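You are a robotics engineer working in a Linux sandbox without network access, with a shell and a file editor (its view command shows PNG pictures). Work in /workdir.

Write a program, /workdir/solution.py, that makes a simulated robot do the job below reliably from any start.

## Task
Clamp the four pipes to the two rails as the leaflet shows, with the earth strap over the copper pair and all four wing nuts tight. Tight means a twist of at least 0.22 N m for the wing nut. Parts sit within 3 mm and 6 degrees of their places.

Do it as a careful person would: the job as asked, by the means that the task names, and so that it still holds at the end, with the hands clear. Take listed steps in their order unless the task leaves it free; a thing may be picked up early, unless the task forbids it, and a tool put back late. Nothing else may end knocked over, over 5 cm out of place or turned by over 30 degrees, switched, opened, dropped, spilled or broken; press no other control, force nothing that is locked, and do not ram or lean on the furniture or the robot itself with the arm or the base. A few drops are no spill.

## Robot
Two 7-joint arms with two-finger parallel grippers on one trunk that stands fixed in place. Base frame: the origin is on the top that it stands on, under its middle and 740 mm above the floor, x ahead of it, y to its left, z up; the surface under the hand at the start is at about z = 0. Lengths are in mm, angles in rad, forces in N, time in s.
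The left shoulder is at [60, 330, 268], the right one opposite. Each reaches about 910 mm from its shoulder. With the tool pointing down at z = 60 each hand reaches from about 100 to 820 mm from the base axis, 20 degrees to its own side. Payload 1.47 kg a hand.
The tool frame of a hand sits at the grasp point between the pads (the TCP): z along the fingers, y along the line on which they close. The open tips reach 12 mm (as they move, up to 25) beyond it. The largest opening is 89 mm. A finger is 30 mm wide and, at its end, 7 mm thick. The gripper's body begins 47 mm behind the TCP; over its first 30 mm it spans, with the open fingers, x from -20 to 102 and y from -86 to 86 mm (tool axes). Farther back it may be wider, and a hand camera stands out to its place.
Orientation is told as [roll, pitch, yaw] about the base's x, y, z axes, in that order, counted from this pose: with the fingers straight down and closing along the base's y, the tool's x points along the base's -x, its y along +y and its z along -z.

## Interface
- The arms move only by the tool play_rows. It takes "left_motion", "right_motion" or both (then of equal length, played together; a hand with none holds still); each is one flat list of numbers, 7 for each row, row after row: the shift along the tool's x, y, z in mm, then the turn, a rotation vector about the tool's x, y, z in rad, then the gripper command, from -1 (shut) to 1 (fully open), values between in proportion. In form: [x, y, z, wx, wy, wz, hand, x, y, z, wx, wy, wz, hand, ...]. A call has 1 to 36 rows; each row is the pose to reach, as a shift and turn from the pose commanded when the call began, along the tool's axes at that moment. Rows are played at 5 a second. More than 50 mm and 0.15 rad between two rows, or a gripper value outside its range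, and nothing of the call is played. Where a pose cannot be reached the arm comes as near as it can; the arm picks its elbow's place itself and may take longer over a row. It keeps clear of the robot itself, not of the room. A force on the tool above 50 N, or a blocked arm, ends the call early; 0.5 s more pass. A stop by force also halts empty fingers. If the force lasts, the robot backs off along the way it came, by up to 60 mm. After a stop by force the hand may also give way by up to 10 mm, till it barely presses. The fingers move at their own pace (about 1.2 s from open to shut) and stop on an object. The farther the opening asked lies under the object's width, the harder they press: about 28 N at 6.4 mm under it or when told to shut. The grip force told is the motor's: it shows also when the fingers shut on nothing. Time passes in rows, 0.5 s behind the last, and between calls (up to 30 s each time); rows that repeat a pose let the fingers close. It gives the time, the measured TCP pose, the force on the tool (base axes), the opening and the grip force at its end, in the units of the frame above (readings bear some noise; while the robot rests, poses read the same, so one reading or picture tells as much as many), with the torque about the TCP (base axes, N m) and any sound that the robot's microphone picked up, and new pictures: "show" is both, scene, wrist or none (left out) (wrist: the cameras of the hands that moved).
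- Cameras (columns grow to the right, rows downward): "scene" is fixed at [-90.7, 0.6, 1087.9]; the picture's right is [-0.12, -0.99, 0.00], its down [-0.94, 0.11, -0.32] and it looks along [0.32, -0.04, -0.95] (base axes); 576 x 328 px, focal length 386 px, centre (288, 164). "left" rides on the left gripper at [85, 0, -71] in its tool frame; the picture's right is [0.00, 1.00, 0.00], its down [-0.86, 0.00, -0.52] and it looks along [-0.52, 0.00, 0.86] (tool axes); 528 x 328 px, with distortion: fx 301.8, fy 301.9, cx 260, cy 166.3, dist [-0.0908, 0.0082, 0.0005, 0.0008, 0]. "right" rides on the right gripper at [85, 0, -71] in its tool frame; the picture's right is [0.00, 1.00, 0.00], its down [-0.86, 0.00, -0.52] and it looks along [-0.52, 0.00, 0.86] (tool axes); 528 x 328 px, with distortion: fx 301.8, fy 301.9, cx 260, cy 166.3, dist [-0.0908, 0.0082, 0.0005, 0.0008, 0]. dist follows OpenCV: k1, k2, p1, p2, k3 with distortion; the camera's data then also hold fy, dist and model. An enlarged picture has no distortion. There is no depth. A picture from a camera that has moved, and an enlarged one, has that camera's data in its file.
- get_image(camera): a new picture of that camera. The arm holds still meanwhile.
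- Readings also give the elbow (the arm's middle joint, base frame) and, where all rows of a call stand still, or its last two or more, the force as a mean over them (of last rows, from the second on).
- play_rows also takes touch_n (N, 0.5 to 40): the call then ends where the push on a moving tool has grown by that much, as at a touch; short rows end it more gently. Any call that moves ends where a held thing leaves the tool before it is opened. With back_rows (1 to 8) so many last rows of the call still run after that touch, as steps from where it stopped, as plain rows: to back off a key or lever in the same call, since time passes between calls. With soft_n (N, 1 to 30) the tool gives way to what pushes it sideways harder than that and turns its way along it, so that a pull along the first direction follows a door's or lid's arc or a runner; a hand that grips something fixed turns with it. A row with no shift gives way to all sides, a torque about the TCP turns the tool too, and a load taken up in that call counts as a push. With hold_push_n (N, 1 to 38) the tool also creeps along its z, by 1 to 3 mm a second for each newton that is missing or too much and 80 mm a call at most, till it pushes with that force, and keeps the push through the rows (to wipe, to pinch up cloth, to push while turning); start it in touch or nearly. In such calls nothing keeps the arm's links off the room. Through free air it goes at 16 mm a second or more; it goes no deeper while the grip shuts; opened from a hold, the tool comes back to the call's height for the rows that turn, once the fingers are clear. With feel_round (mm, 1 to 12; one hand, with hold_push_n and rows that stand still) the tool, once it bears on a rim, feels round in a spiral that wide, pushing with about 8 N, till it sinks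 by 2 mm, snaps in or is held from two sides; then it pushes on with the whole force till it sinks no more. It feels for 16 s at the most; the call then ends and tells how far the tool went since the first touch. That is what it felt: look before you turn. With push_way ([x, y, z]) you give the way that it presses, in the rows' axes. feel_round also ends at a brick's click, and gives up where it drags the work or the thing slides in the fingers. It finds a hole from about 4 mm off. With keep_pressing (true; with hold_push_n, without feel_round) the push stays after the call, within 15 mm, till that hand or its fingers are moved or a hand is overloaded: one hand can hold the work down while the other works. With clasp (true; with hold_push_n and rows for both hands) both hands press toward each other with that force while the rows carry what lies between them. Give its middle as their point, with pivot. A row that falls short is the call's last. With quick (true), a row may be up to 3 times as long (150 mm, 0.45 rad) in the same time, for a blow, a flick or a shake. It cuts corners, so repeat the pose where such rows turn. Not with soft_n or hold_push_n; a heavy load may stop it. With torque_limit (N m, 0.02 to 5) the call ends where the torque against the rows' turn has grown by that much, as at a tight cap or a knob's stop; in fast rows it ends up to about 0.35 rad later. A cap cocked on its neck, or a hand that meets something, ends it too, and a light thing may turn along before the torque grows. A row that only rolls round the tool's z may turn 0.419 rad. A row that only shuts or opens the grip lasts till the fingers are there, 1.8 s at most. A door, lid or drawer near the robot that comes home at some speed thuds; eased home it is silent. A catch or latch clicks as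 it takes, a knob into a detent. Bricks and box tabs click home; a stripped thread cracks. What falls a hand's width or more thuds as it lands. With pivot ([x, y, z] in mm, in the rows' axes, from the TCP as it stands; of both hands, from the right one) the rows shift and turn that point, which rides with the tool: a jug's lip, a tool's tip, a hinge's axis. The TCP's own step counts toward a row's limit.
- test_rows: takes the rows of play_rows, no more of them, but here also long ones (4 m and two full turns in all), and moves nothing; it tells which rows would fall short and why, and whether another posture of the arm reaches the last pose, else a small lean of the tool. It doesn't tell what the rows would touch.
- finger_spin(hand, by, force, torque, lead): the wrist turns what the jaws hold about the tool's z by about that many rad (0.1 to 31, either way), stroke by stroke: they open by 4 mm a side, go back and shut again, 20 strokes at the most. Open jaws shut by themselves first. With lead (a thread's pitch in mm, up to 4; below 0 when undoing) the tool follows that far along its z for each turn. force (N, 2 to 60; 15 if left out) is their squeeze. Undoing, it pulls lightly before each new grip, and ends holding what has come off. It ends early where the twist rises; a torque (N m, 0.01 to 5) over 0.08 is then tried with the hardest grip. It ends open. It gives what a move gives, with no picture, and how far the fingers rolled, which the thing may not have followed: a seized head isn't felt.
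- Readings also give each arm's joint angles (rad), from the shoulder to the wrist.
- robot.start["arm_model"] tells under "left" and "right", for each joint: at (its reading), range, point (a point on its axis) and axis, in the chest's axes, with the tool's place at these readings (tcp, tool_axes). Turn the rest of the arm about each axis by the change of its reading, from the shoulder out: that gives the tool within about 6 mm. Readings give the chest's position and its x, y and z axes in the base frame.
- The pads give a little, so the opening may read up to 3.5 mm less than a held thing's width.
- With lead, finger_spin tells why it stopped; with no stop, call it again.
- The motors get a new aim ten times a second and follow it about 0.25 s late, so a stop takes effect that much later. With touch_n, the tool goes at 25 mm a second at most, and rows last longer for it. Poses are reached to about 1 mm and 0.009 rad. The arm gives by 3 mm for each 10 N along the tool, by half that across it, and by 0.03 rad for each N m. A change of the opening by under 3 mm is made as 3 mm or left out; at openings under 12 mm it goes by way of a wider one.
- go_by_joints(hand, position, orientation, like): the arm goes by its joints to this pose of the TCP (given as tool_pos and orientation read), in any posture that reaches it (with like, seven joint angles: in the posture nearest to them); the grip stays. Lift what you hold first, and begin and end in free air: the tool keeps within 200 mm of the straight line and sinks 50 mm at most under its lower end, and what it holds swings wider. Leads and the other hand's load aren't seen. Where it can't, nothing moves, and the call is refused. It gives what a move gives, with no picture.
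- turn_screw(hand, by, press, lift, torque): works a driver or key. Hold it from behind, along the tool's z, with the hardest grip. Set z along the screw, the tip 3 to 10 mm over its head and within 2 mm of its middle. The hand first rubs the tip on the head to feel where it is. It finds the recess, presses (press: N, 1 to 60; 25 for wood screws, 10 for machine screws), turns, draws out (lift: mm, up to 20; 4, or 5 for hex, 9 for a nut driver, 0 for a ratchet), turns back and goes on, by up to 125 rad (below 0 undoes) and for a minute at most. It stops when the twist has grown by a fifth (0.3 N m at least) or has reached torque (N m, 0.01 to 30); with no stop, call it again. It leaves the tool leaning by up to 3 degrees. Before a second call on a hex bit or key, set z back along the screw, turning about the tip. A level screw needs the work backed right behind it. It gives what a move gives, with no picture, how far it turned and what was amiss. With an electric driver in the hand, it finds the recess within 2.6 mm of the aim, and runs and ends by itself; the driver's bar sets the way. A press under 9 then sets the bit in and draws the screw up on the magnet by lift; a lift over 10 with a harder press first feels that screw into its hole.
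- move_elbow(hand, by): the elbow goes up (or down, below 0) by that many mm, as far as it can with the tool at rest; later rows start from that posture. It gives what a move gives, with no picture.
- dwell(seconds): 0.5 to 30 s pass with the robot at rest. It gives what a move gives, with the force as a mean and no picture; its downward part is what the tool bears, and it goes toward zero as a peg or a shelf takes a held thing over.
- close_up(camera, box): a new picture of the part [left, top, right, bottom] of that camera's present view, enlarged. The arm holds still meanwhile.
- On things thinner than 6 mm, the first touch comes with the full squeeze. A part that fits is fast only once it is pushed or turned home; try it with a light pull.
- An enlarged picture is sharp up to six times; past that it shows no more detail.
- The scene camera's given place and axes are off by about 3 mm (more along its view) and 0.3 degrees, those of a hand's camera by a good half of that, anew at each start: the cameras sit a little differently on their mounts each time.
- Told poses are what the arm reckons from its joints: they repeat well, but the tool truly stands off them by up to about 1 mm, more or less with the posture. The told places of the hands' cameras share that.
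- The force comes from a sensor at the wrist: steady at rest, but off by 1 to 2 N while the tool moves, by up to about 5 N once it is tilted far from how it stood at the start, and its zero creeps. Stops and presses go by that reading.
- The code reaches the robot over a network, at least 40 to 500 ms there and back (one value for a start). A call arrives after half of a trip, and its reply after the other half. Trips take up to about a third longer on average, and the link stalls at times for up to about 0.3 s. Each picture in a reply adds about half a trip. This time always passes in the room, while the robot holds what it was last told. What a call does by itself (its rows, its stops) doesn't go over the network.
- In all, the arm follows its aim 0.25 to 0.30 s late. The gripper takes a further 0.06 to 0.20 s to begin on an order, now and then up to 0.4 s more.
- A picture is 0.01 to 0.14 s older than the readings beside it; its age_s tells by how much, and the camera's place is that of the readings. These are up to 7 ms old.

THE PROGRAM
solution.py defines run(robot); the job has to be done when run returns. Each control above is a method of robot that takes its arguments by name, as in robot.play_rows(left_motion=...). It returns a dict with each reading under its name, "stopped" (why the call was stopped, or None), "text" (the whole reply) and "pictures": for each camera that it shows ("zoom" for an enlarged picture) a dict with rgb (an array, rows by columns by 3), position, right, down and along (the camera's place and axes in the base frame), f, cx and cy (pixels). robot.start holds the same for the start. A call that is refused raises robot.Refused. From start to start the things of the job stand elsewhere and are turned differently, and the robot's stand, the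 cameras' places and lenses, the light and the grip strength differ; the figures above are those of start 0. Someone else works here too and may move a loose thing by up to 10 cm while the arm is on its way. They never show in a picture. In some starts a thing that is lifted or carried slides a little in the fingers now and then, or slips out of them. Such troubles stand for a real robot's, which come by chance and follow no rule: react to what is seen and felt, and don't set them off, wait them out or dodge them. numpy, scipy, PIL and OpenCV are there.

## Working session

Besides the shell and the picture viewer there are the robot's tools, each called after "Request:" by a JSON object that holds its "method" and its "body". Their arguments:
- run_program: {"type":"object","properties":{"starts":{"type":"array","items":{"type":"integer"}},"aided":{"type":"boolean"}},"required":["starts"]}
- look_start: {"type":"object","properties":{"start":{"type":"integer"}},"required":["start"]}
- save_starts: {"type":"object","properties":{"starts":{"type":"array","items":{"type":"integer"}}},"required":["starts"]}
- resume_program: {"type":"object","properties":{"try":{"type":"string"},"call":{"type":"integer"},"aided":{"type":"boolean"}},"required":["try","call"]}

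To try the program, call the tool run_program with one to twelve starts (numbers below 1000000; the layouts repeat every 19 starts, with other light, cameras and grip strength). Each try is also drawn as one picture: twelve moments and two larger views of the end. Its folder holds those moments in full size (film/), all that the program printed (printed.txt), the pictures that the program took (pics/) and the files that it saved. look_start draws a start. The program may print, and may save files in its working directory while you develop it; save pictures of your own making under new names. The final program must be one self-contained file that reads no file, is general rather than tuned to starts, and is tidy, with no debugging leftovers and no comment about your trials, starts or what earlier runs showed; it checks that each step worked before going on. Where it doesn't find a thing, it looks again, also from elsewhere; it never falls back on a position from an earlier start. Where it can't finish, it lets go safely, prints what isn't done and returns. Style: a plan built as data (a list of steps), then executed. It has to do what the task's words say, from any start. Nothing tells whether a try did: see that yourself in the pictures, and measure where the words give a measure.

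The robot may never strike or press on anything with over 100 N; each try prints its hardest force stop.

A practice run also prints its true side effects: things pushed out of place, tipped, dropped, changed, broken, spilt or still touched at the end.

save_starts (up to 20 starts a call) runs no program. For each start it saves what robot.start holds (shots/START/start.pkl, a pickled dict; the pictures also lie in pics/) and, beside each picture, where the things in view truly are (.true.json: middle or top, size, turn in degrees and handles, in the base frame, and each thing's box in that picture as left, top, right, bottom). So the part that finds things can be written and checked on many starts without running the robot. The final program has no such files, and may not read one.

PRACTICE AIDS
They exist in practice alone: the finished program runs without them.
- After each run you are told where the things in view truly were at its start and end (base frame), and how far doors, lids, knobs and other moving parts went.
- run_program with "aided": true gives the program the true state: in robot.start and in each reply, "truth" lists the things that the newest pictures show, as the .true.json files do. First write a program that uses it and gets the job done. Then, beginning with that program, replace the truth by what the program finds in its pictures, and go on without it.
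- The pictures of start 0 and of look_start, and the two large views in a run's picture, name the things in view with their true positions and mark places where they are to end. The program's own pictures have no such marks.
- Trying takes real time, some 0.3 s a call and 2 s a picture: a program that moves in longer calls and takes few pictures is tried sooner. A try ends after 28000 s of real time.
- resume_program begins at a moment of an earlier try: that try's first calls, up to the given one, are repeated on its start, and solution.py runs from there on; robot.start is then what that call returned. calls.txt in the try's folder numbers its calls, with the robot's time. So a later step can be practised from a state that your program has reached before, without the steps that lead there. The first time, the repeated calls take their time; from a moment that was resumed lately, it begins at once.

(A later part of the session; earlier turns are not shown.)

```bash
cd /workdir && wc -l src/*.py && cat src/a_core.py
```

```text
    95 src/a_core.py
    68 src/b_kin.py
   183 src/c_arm.py
   224 src/d_shapes.py
   151 src/e_vision.py
   250 src/f_find.py
   185 src/g_room.py
   238 src/h_grasp.py
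   582 src/i_job.py
    96 src/j_plan.py
  2072 total
"""Clamp four pipes to two rails: saddles, pipes, tops, earth strap, wing nuts.

Lengths are in mm and angles in degrees unless a name says otherwise. A pose is a 4 x 4 matrix.
"""
from contextlib import suppress
from dataclasses import dataclass, replace
from functools import lru_cache
from itertools import product

import cv2
import numpy as np
from scipy.spatial.transform import Rotation

# ---------------------------------------------------------------------------------------------
# Poses
# ---------------------------------------------------------------------------------------------


def pose(position=(0, 0, 0), axes=np.eye(3)):
    matrix = np.eye(4)
    matrix[:3, :3], matrix[:3, 3] = axes, position
    return matrix


def shift(x=0.0, y=0.0, z=0.0):
    return pose((x, y, z))


@lru_cache(2048)
def turn(axis, angle):
    return pose(axes=Rotation.from_euler(axis, angle, degrees=True).as_matrix())


def nudge(six):
    """The pose of a shift and a rotation vector (rad)."""
    return pose(six[:3], Rotation.from_rotvec(six[3:]).as_matrix())


def inverse(matrix):
    return pose(-matrix[:3, :3].T @ matrix[:3, 3], matrix[:3, :3].T)


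def moved(matrix, points):
    return np.asarray(points) @ np.swapaxes(matrix[..., :3, :3], -1, -2) + (
        matrix[:3, 3] if matrix.ndim == 2 else matrix[..., None, :3, 3])


def between(a, b):
    """Shift and rotation vector (rad) that lead from pose a to pose b, in a's axes."""
    step = inverse(a) @ b
    return np.r_[step[:3, 3], Rotation.from_matrix(step[:3, :3]).as_rotvec()]


def distance(a, b):
    return float(np.linalg.norm(a[:3, 3] - b[:3, 3]))


def angle_between(a, b):
    return float(np.degrees(np.linalg.norm(between(a, b)[3:])))


def heading(matrix):
    return float(np.degrees(np.arctan2(matrix[1, 0], matrix[0, 0])))


def unit(vectors):
    return vectors / (np.linalg.norm(vectors, axis=-1, keepdims=True) + 1e-12)


def downward(position, bearing, pitch=0.0):
    """Tool pose with the fingers down, the camera toward bearing and the camera tipped up by pitch."""
    return shift(*position) @ turn('z', bearing) @ turn('y', -pitch) @ turn('x', 180)


def raised(matrix, height):
    return shift(z=height) @ matrix


def lean(tools):
    """How far the fingers point away from straight down."""
    return np.degrees(np.arccos(np.clip(-np.asarray(tools)[..., 2, 2], -1, 1)))


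class Trouble(Exception):
    """A step didn't work."""


class Missing(Trouble):
    """A part isn't where it should be."""

    def __init__(self, message, kind, near):
        super().__init__(message)
        self.kind, self.near = kind, near
```

```bash
cd /workdir && cat src/b_kin.py src/c_arm.py src/d_shapes.py
```

```text
# ---------------------------------------------------------------------------------------------
# Kinematics
# ---------------------------------------------------------------------------------------------

WRIST_LENGTH = 247


class Chain:
    """Forward and inverse kinematics of one arm, for many postures at once."""

    def __init__(self, start, side):
        model = start['arm_model'][side]
        chest = pose(start['chest position'], np.array(start['chest axes'], float).T)
        self.at, self.limits = np.array(model['at']), np.array(model['range'])
        self.points = moved(chest, model['point'])
        self.axes = unit(np.array(model['axis']) @ chest[:3, :3].T)
        self.tool = chest @ pose(model['tcp'], Rotation.from_matrix(np.array(model['tool_axes']).T).as_matrix())
        self.skew = np.cross(np.eye(3)[None], self.axes[:, None])
        self.shoulder, self.clockwise = self.points[0], np.sign(self.axes[6] @ self.tool[:3, 2])

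    def forward(self, joints):
        """Tool poses, and a point and the axis of each joint."""
        count = len(joints)
        axes, offset = np.tile(np.eye(3), (count, 1, 1)), np.zeros((count, 3))
        points, directions = np.empty((count, 7, 3)), np.empty((count, 7, 3))
        for i, skew in enumerate(self.skew):
            points[:, i], directions[:, i] = axes @ self.points[i] + offset, axes @ self.axes[i]
            angle = (joints[:, i] - self.at[i])[:, None, None]
            axes = axes @ (np.eye(3) + np.sin(angle) * skew + (1 - np.cos(angle)) * (skew @ skew))
            offset = points[:, i] - axes @ self.points[i]
        tools = np.tile(np.eye(4), (count, 1, 1))
        tools[:, :3, :3], tools[:, :3, 3] = axes @ self.tool[:3, :3], axes @ self.tool[:3, 3] + offset
        return tools, points, directions

    def postures(self, goals):
        """Postures with the elbow up that reach the goals, and which of them do."""
        goals = np.asarray(goals).reshape(-1, 4, 4)
        wrist = goals[:, :3, 3] - WRIST_LENGTH * goals[:, :3, 2] - self.shoulder
        joints, reached = np.zeros((len(goals), 7)), np.zeros(len(goals), bool)
        for twist in (0, 1.3, -1.3):
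            left = ~reached & (np.linalg.norm(wrist, axis=1) < 780) & ((twist == 0) | (lean(goals) > 25))
            if left.any():
                seeds = np.tile([0, 0, 0, 2.0, twist, 1.1, 0], (left.sum(), 1))
                seeds[:, 0] = np.arctan2(wrist[left, 1], wrist[left, 0]) * np.sign(self.axes[0, 2])
                joints[left], reached[left] = self.solve(goals[left], seeds)
                reached &= np.abs(joints[:, 4]) < 2.2
        return joints, reached

    def solve(self, goals, seeds):
        """Postures near the seeds that reach the goals, and which of them do."""
        goals, joints = np.asarray(goals), np.array(seeds, float)
        for _ in range(30):
            tools, points, directions = self.forward(joints)
            twist = Rotation.from_matrix(goals[:, :3, :3] @ tools[:, :3, :3].transpose(0, 2, 1)).as_rotvec()
            error = np.c_[(goals[:, :3, 3] - tools[:, :3, 3]) / 200, twist]
            if np.abs(error).max() < 1e-4:
                break
            jacobian = np.concatenate([np.cross(directions, tools[:, None, :3, 3] - points) / 200, directions], 2)
            jacobian[:, 2] = 0
            square = jacobian.transpose(0, 2, 1) @ jacobian + 2e-3 * np.eye(6)
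            step = (jacobian @ np.linalg.solve(square, error[..., None]))[..., 0]
            joints += step * np.minimum(1, 0.5 / (np.abs(step).max(1, keepdims=True) + 1e-9))
            joints[:, :6] = np.clip(joints[:, :6], self.limits[:6, 0], self.limits[:6, 1])
            joints[:, 6] = (joints[:, 6] + np.pi) % (2 * np.pi) - np.pi
        within = np.abs(joints[:, 6]) < self.limits[6, 1] - 0.05
        return joints, (np.linalg.norm(error, axis=1) < 3e-3) & within


# ---------------------------------------------------------------------------------------------
# One arm with its gripper and camera
# ---------------------------------------------------------------------------------------------

FULL_OPENING = 88.8
LEVEL = turn('y', 180)
CAMERA = pose((85, 0, -71), np.array([[0, 1, 0], [-0.856, 0, -0.517], [-0.517, 0, 0.856]]).T)
CAMERA[:3, :3] = Rotation.from_matrix(CAMERA[:3, :3]).as_matrix()
CAMERA_PITCH, CAMERA_FOCAL, CAMERA_SIZE = 31.1, 301.8, np.array([528, 328])
CAMERA_CENTRE = np.array([260, 166.3])


def tip_length(opening):
    """How far the finger tips reach beyond the TCP."""
    return np.sqrt(55 ** 2 - (opening / 2 - 8.93) ** 2) - 30.04


class Picture:
    """A picture without distortion, with the pose of its camera and of the tool that carries it."""

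    def __init__(self, data, opening, mount=np.eye(4)):
        axes = Rotation.from_matrix(np.array([data['right'], data['down'], data['along']]).T).as_matrix()
        self.rgb = np.ascontiguousarray(data['rgb'][..., :3])
        self.told, self.opening, self.covers = pose(data['position'], axes), opening, {}
        self.camera, self.tool = self.told @ mount, self.told @ inverse(CAMERA)
        self.focal, self.centre = data['f'], np.array([data['cx'], data['cy']]) - 0.5
        self.size = np.array(self.rgb.shape[1::-1])

    @property
    def eye(self):
        return self.camera[:3, 3]

    def local(self, points):
        return (points - self.eye) @ self.camera[:3, :3]

    def pixels(self, points):
        local = self.local(points)
        return self.focal * local[..., :2] / np.maximum(local[..., 2:], 1) + self.centre

    def rays(self, pixels):
        flat = (np.asarray(pixels, float) - self.centre) / self.focal
        return np.concatenate([flat, np.ones_like(flat[..., :1])], -1) @ self.camera[:3, :3].T

    def at_height(self, pixels, height):
        rays = self.rays(pixels)
        return self.eye + rays * (height - self.eye[2]) / rays[..., 2:]

    def contains(self, pixels, margin=0):
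        return np.all((pixels >= margin) & (pixels <= self.size - 1 - margin), -1)

    def cover(self, shape, place):
        """The drawing of a thing that stays where it is."""
        key = shape, place.tobytes(), self.camera.tobytes()
        if key not in self.covers:
            self.covers[key] = shape.draw(self, place).astype(np.int16)
        return self.covers[key]

    def shown(self, things):
        """Those of the things that may come into the picture."""
        def inside(shape, place):
            local = self.local(moved(place, shape.middle))
            return np.all(np.abs(self.focal * local[:2] + (self.centre - self.size / 2) * local[2])
                          < self.size / 2 * local[2] + 1.5 * shape.radius * self.focal)
        return [thing for thing in things if inside(*thing)]


class Arm:
    def __init__(self, robot, side):
        self.robot, self.side, self.chain = robot, side, Chain(robot.start, side)
        self.mount, self.load = np.eye(4), None
        x, y, _ = self.chain.shoulder
        self.parking = downward((x + 70, y + np.sign(y) * 370, 380), np.sign(y) * 79)
        self.read(robot.start)
        self.aim, self.grip = self.tool, FULL_OPENING

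    def read(self, reply):
        def own(name):
            return reply[f'{self.side}_{name}']
        self.tool = pose(own('tool_pos'), Rotation.from_euler('xyz', own('orientation')).as_matrix()) @ LEVEL
        self.joints, self.opening = np.array(own('joint angles')), own('opening')
        self.force, self.torque = np.array(own('ft_force')), np.array(own('torque'))
        return reply

    def radius(self, point):
        return float(np.linalg.norm(point[:2] - self.chain.shoulder[:2]))

    def rows(self, path, grips):
        rows = np.c_[[between(self.aim, goal) for goal in path], np.clip(2 * np.array(grips) / FULL_OPENING - 1, -1, 1)]
        for last, row in zip(rows, rows[1:]):
            if last[3:6] @ row[3:6] < -4:
                row[3:6] -= 2 * np.pi * unit(row[3:6])
        return {f'{self.side}_motion': rows.ravel().tolist()}

    def can(self, path):
        """Whether the arm can follow the poses without meeting its limits or the robot itself."""
        return 'every row is in reach' in self.robot.test_rows(**self.rows(path, [self.grip] * len(path)))['text']

    def could(self, goal):
        """Whether any posture of the arm reaches the pose."""
        text = self.robot.test_rows(**self.rows([goal], [self.grip]))['text']
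        return 'every row is in reach' in text or 'another posture' in text

    def check_load(self, stop):
        if self.load and (self.opening < 2 or 'left the tool' in (stop or '')):
            kind, self.load = self.load.kind, None
            raise Missing(f'the {kind.name} slipped out of the fingers', kind, self.tool[:3, 3])

    def jump(self, goal, like):
        """Go by the joints; tells whether the robot found a way."""
        angles = Rotation.from_matrix((goal @ LEVEL)[:3, :3]).as_euler('xyz')
        try:
            reply = self.read(self.robot.go_by_joints(
                hand=self.side, position=goal[:3, 3].tolist(), orientation=angles.tolist(), like=list(map(float, like))))
        except self.robot.Refused:
            return False
        arrived = not reply['stopped'] and distance(self.tool, goal) < 4
        self.aim = goal if arrived else self.tool
        self.check_load(reply['stopped'])
        return arrived

    def play(self, path, grips=None, **options):
        """Play poses as rows; tells why the robot stopped, or None."""
        grips = grips or [self.grip] * len(path)
        self.grip = grips[-1]
        for first in range(0, len(path), 36):
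            part = slice(first, first + 36)
            try:
                reply = self.read(self.robot.play_rows(**self.rows(path[part], grips[part]), **options))
            except self.robot.Refused as refusal:
                raise Trouble(f'the robot refused a move: {refusal}') from refusal
            stop = reply['stopped'] or ('out of reach' if 'out of reach' in reply['text'] else None)
            self.aim = self.tool if stop or 'hold_push_n' in options else path[part][-1]
            self.check_load(stop)
            if stop:
                return stop
        return None

    def line(self, goal, step=45.0, start=None):
        """Poses along the straight way to the goal."""
        start = self.aim if start is None else start
        way = between(start, goal)
        count = int(max(1, np.ceil(np.linalg.norm(way[:3]) / step), np.ceil(np.linalg.norm(way[3:]) / 0.14)))
        return [start @ nudge(way * (i + 1) / count) for i in range(count)]

    def go(self, goal, step=45.0, **options):
        return self.play(self.line(goal, step), **options)

    def press(self, path, force, **options):
        """Play poses while pushing straight down."""
        return self.play(path, hold_push_n=force, push_way=(-self.aim[2, :3]).tolist(), **options)

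    @property
    def carried(self):
        return self.tool @ self.load.place

    def set_grip(self, opening):
        return self.play([self.aim], [opening])

    def photo(self, box=(0, 0, *CAMERA_SIZE)):
        reply = self.robot.close_up(camera=self.side, box=[int(v) for v in box])
        picture = Picture(reply['pictures']['zoom'], self.opening, self.mount)
        self.tool = picture.tool
        return picture

    def photo_of(self, points, margin):
        """An enlarged picture that holds the points, with a margin in mm."""
        local = moved(inverse(self.tool @ CAMERA), points)
        flat = local[:, :2] / local[:, 2:]
        flat = flat * (1 - 0.085 * np.minimum(1.2, (flat ** 2).sum(1, keepdims=True)))
        low, high = CAMERA_FOCAL * flat.min(0) + CAMERA_CENTRE, CAMERA_FOCAL * flat.max(0) + CAMERA_CENTRE
        size = high - low + 2 * margin * CAMERA_FOCAL / local[:, 2].mean()
        size = CAMERA_SIZE * np.clip((size / CAMERA_SIZE).max(), 1 / 6, 1)
        corner = np.clip((low + high - size) / 2, 0, CAMERA_SIZE - size)
        return self.photo(np.round([*corner, *(corner + size)]))


def viewpoint(target, bearing, reach, pitch=CAMERA_PITCH, above=0.0):
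    """Tool pose from which the camera sees the target at that distance, so many degrees above the picture's middle."""
    tool = downward((0, 0, 0), bearing, pitch)
    seen = moved(tool @ CAMERA @ turn('x', above), [0, 0, reach])
    return shift(*(np.asarray(target) - seen)) @ tool


# ---------------------------------------------------------------------------------------------
# Shapes of the things
# ---------------------------------------------------------------------------------------------

MAT, BLUE, DARK, METAL, COPPER, YELLOW, RED, OTHER = range(8)


@dataclass
class Solid:
    faces: list
    paint: int
    outlined: bool = True


def loft(rings, paint, outlined=True):
    """The closed body through equally long rings of corners."""
    rings = np.array(rings, float)
    faces = [rings[0][::-1], rings[-1]]
    for low, high in zip(rings, rings[1:]):
        faces += [np.array([low[i - 1], low[i], high[i], high[i - 1]]) for i in range(len(low))]
    if sum(face[0] @ area_vector(face) for face in faces) < 0:
        faces = [face[::-1] for face in faces]
    return Solid(faces, paint, outlined)


def area_vector(face):
    return np.cross(face, np.roll(face, -1, 0)).sum(0) / 2


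def prism(outline, width, paint):
    """An outline in x and z, drawn out along y."""
    return loft([[(x, y, z) for x, z in outline] for y in (-width / 2, width / 2)], paint)


def rectangle(xs, ys, z):
    return np.array([(xs[0], ys[0], z), (xs[1], ys[0], z), (xs[1], ys[1], z), (xs[0], ys[1], z)], float)


def block(xs, ys, zs, paint, outlined=True):
    return loft([rectangle(xs, ys, z) for z in zs], paint, outlined)


def circle(radius, x, y, z):
    angles = np.arange(24) * np.pi / 12
    return np.c_[x + radius * np.cos(angles), y + radius * np.sin(angles), np.full(24, z)]


def lathe(profile, paint, place=np.eye(4)):
    return loft([moved(place, circle(radius, 0, 0, z)) for radius, z in profile], paint)


def mark(outline):
    """A flat outline on a face, such as the rim of a hole."""
    return Solid([outline], OTHER)


def span(half, middle=0.0):
    return middle - half, middle + half


class Shape:
    """Faces of a body, and points along every edge that can show in a picture."""

    def __init__(self, solids, spacing):
        bodies = [solid for solid in solids if len(solid.faces) > 1]
        faces = [face for solid in bodies for face in solid.faces]
        self.paints = np.array([solid.paint for solid in bodies for _ in solid.faces])
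        self.corners = np.concatenate(faces)
        self.cuts = np.cumsum([0] + [len(face) for face in faces])
        self.normals = unit(np.array([area_vector(face) for face in faces]))
        self.middles = np.array([face.mean(0) for face in faces])
        self.low, self.high = self.corners.min(0), self.corners.max(0)
        self.middle, self.radius = (self.low + self.high) / 2, np.linalg.norm(self.high - self.low) / 2
        samples = [sample for solid in solids if solid.outlined for sample in self.edge_samples(solid, spacing)]
        self.points, self.tangents, self.sides, self.sharp, self.weights = map(np.array, zip(*samples))

    @staticmethod
    def edge_samples(solid, spacing):
        owners = {}
        for face in solid.faces:
            for start, end in zip(face, np.roll(face, -1, 0)):
                owners[(*start, *end)] = unit(area_vector(face))
        for key, first in owners.items():
            start, end, twin = np.array(key[:3]), np.array(key[3:]), key[3:] + key[:3]
            second = owners.get(twin, first)
            sharp = twin not in owners or first @ second < 0.8
            if (twin in owners and twin < key) or not (sharp or np.cross(first, second) @ (end - start) > 0):
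                continue
            length = np.linalg.norm(end - start)
            count = int(np.ceil(length / spacing))
            for i in range(count):
                yield start + (end - start) * (i + 0.5) / count, unit(end - start), (first, second), sharp, length / count

    def facing(self, eyes):
        """Which edge points show from eyes (in the shape's axes), if nothing lies in between."""
        front = np.einsum('nsk,...nk->...ns', self.sides, eyes[..., None, :] - self.points) > 0
        return (front[..., 0] ^ front[..., 1]) | (self.sharp & front[..., 0])

    def draw(self, picture, place):
        """The number of the face at each pixel, or -1."""
        eye = moved(inverse(place), picture.eye)
        corners = moved(place, self.corners)
        pixels = np.round(np.clip(picture.pixels(corners), -4e4, 4e4) * 8).astype(np.int32)
        ahead = np.minimum.reduceat(picture.local(corners)[:, 2], self.cuts[:-1]) > 5
        front = np.flatnonzero(ahead & (((eye - self.middles) * self.normals).sum(1) > 0))
        canvas = np.full(picture.size[::-1], -1, np.int32)
        for i in front[np.argsort(-np.linalg.norm(self.middles[front] - eye, axis=1))]:
            cv2.fillPoly(canvas, [pixels[self.cuts[i]:self.cuts[i + 1]]], int(i), shift=3)
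        return canvas

    def hides(self, drawing, place, points, pixels):
        """Which of the points lie behind the shape."""
        faces = drawing[pixels[:, 1], pixels[:, 0]]
        return (faces >= 0) & (((moved(inverse(place), points) - self.middles[faces]) * self.normals[faces]).sum(1) < -0.4)


def grooved(length, offset, radius, back, land, axis):
    """Outline of a clamp half: a flat back, and two grooves whose axes lie beyond the lands."""
    reach = np.arccos(abs(axis - land) / radius)
    arcs = [(side * offset - radius * np.sin(a), axis + np.sign(back - axis) * radius * np.cos(a))
            for side in (1, -1) for a in np.linspace(-reach, reach, 9)]
    return [(-length / 2, back), (length / 2, back), (length / 2, land), *arcs, (-length / 2, land)]


KEY_DEPTH = 3


def saddle_shape(length, height, offset, radius, paint):
    return Shape([prism(grooved(length, offset, radius, KEY_DEPTH, height, height + 1), 30, paint),
                  block(span(length / 2 - 10), span(10), (0, KEY_DEPTH), paint, outlined=False),
                  mark(circle(4.8, 0, 0, height)), mark(circle(4.8, 0, 0, 0)[::-1])], 2.5)


def top_shape(length, height, offset, radius, paint):
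    return Shape([prism(grooved(length, offset, radius, height - 2, 0, -1), 30, paint),
                  block(span(length / 2 - 2), span(14.8), (height - 2, height), METAL),
                  mark(circle(4.8, 0, 0, height)), mark(circle(4.8, 0, 0, 0)[::-1])], 2.5)


def nut_shape():
    wing = [(7.8, 3.3), (13.8, 5.6), (18.8, 12.5), (19.2, 18.1), (16.1, 21.1), (11.2, 19), (6.3, 10.5)]
    return Shape([lathe([(8.5, 0), (6.9, 10.4)], METAL), *(prism([(s * x, z) for x, z in wing], 4, METAL) for s in (1, -1)),
                  mark(circle(4.35, 0, 0, 10.4)), mark(circle(4.35, 0, 0, 0)[::-1])], 1.2)


def strap_shape():
    legs = [prism([(s * 76, 0), (s * 76, 2), (s * 30, 2), (s * 22, 14), (s * 21, 13), (s * 29, 0)], 20.5, COPPER)
            for s in (1, -1)]
    sleeve = loft([rectangle(span(22.5 - inset), span(11 - inset), z) for inset, z in
                   ((1.5, 10), (0, 11.5), (0, 17), (0.9, 19.1), (3, 20))], YELLOW)
    return Shape([*legs, sleeve, mark(circle(5.15, 65, 0, 2)), mark(circle(5.15, -65, 0, 2))], 2.5)


def pipe_shape(radius, paint, cap):
    along = turn('y', 90)
    return Shape([lathe([(radius, -87), (radius, 87)], paint, along),
                  *(lathe([(radius + 0.7, s * 87), (radius + 0.7, s * 100)], cap, along) for s in (1, -1))], 4)


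RAILS, RAIL_TOP = (-65, 65), 24
LEAFLET_LEAN, STRAP_THICKNESS = 140, 2
SMALL_STUD, LARGE_STUD = (62.2, 80.3), (-56, 88.7)
STUD_TIPS = [(x, y, tip) for y, tip in (SMALL_STUD, LARGE_STUD) for x in RAILS]


def stud_solids(tips):
    return [lathe([(4, RAIL_TOP - 2), (4, z)], METAL, shift(x, y)) for x, y, z in tips]


def plate_shape():
    solids = [block(span(95), span(150), (0, 3), OTHER)]
    for x in RAILS:
        for lip in (x - 15.85, x + 15.85):
            solids += [block(span(4.65, lip), span(130), (3, RAIL_TOP), METAL, outlined=False),
                       mark(rectangle(span(4.65, lip), span(130), RAIL_TOP))]
        solids.append(block(span(11.2, x), span(130), (3, 5), METAL, outlined=False))
    return Shape([*solids, *stud_solids(STUD_TIPS), *(mark(circle(4, 0, y, 4)) for y in span(140))], 4)


def rack_shape():
    return Shape([block(span(75), span(118.5), (0, 6), COPPER)], 4)


def leaflet_shape():
    """A folded card; its origin is the middle of the front edge, and x points into it."""
    front = np.array([(0, 210, 0), (0, -210, 0), (LEAFLET_LEAN, -210, 265), (LEAFLET_LEAN, 210, 265)])
    steps = [block((LEAFLET_LEAN * z / 265, 195), span(210), (z, z + 10), OTHER, False) for z in range(0, 265, 10)]
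    return Shape([mark(front), block((0, 1), span(1), (-2, -1), OTHER, False)], 8), Shape([*steps, mark(front)], 100)


@dataclass(eq=False)
class Kind:
    """A kind of loose part: how it looks, how it can lie, and across what it can be gripped."""
    name: str
    shape: Shape
    patch: tuple
    rests: tuple
    anchor: tuple = None
    ground: float = 0.0

    def resting(self, index):
        """The pose in which it lies on z = 0 with its middle over the origin."""
        tilted = turn(*self.rests[index]) @ shift(*-self.shape.middle)
        return shift(z=-moved(tilted, self.shape.corners)[:, 2].min()) @ tilted


BLOCK_RESTS = ('x', 0), ('x', 90), ('x', 180), ('y', 90)
NUT_RESTS = ('x', 100), ('x', 113), ('x', 0), ('zx', (10, 100)), ('zx', (-10, 100))
SMALL_SADDLE = Kind('small saddle', saddle_shape(76, 22, 21, 11.3, BLUE), (BLUE, 500, 4500), BLOCK_RESTS)
LARGE_SADDLE = Kind('large saddle', saddle_shape(96, 27, 26, 16.3, DARK), (DARK, 600, 6500), BLOCK_RESTS)
SMALL_TOP = Kind('small top', top_shape(76, 21, 21, 11.3, BLUE), (METAL, 1200, 3600), BLOCK_RESTS)
LARGE_TOP = Kind('large top', top_shape(96, 26, 26, 16.3, DARK), (METAL, 1600, 4600), BLOCK_RESTS)
HOT_PIPE = Kind('hot pipe', pipe_shape(11, COPPER, RED), (RED, 120, 1200), (('x', 0),), (93, 0, 5), 5.3)
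COLD_PIPE = Kind('cold pipe', pipe_shape(11, COPPER, BLUE), (BLUE, 120, 1200), (('x', 0),), (93, 0, 5), 5.3)
WASTE_PIPE = Kind('waste pipe', pipe_shape(16, OTHER, METAL), (METAL, 3500, 9500), (('x', 0),), None, 5.3)
PIPES = HOT_PIPE, COLD_PIPE, WASTE_PIPE
STRAP = Kind('earth strap', strap_shape(), (YELLOW, 150, 1800), (('x', 0), ('x', 90), ('x', 180)))
NUT = Kind('wing nut', nut_shape(), (METAL, 40, 900), NUT_RESTS)
PLATE, RACK, STUDS = plate_shape(), rack_shape(), Shape(stud_solids(STUD_TIPS), 2)
COLUMN = Shape([lathe([(63, 0), (63, 10)], METAL), lathe([(50, 10), (50, 330)], METAL)], 100)
MAST = Shape([lathe([(47, 0), (47, 105)], METAL), lathe([(35, 105), (35, 700)], DARK, turn('y', -12))], 100)
LEAFLET_FRONT, LEAFLET = leaflet_shape()
```

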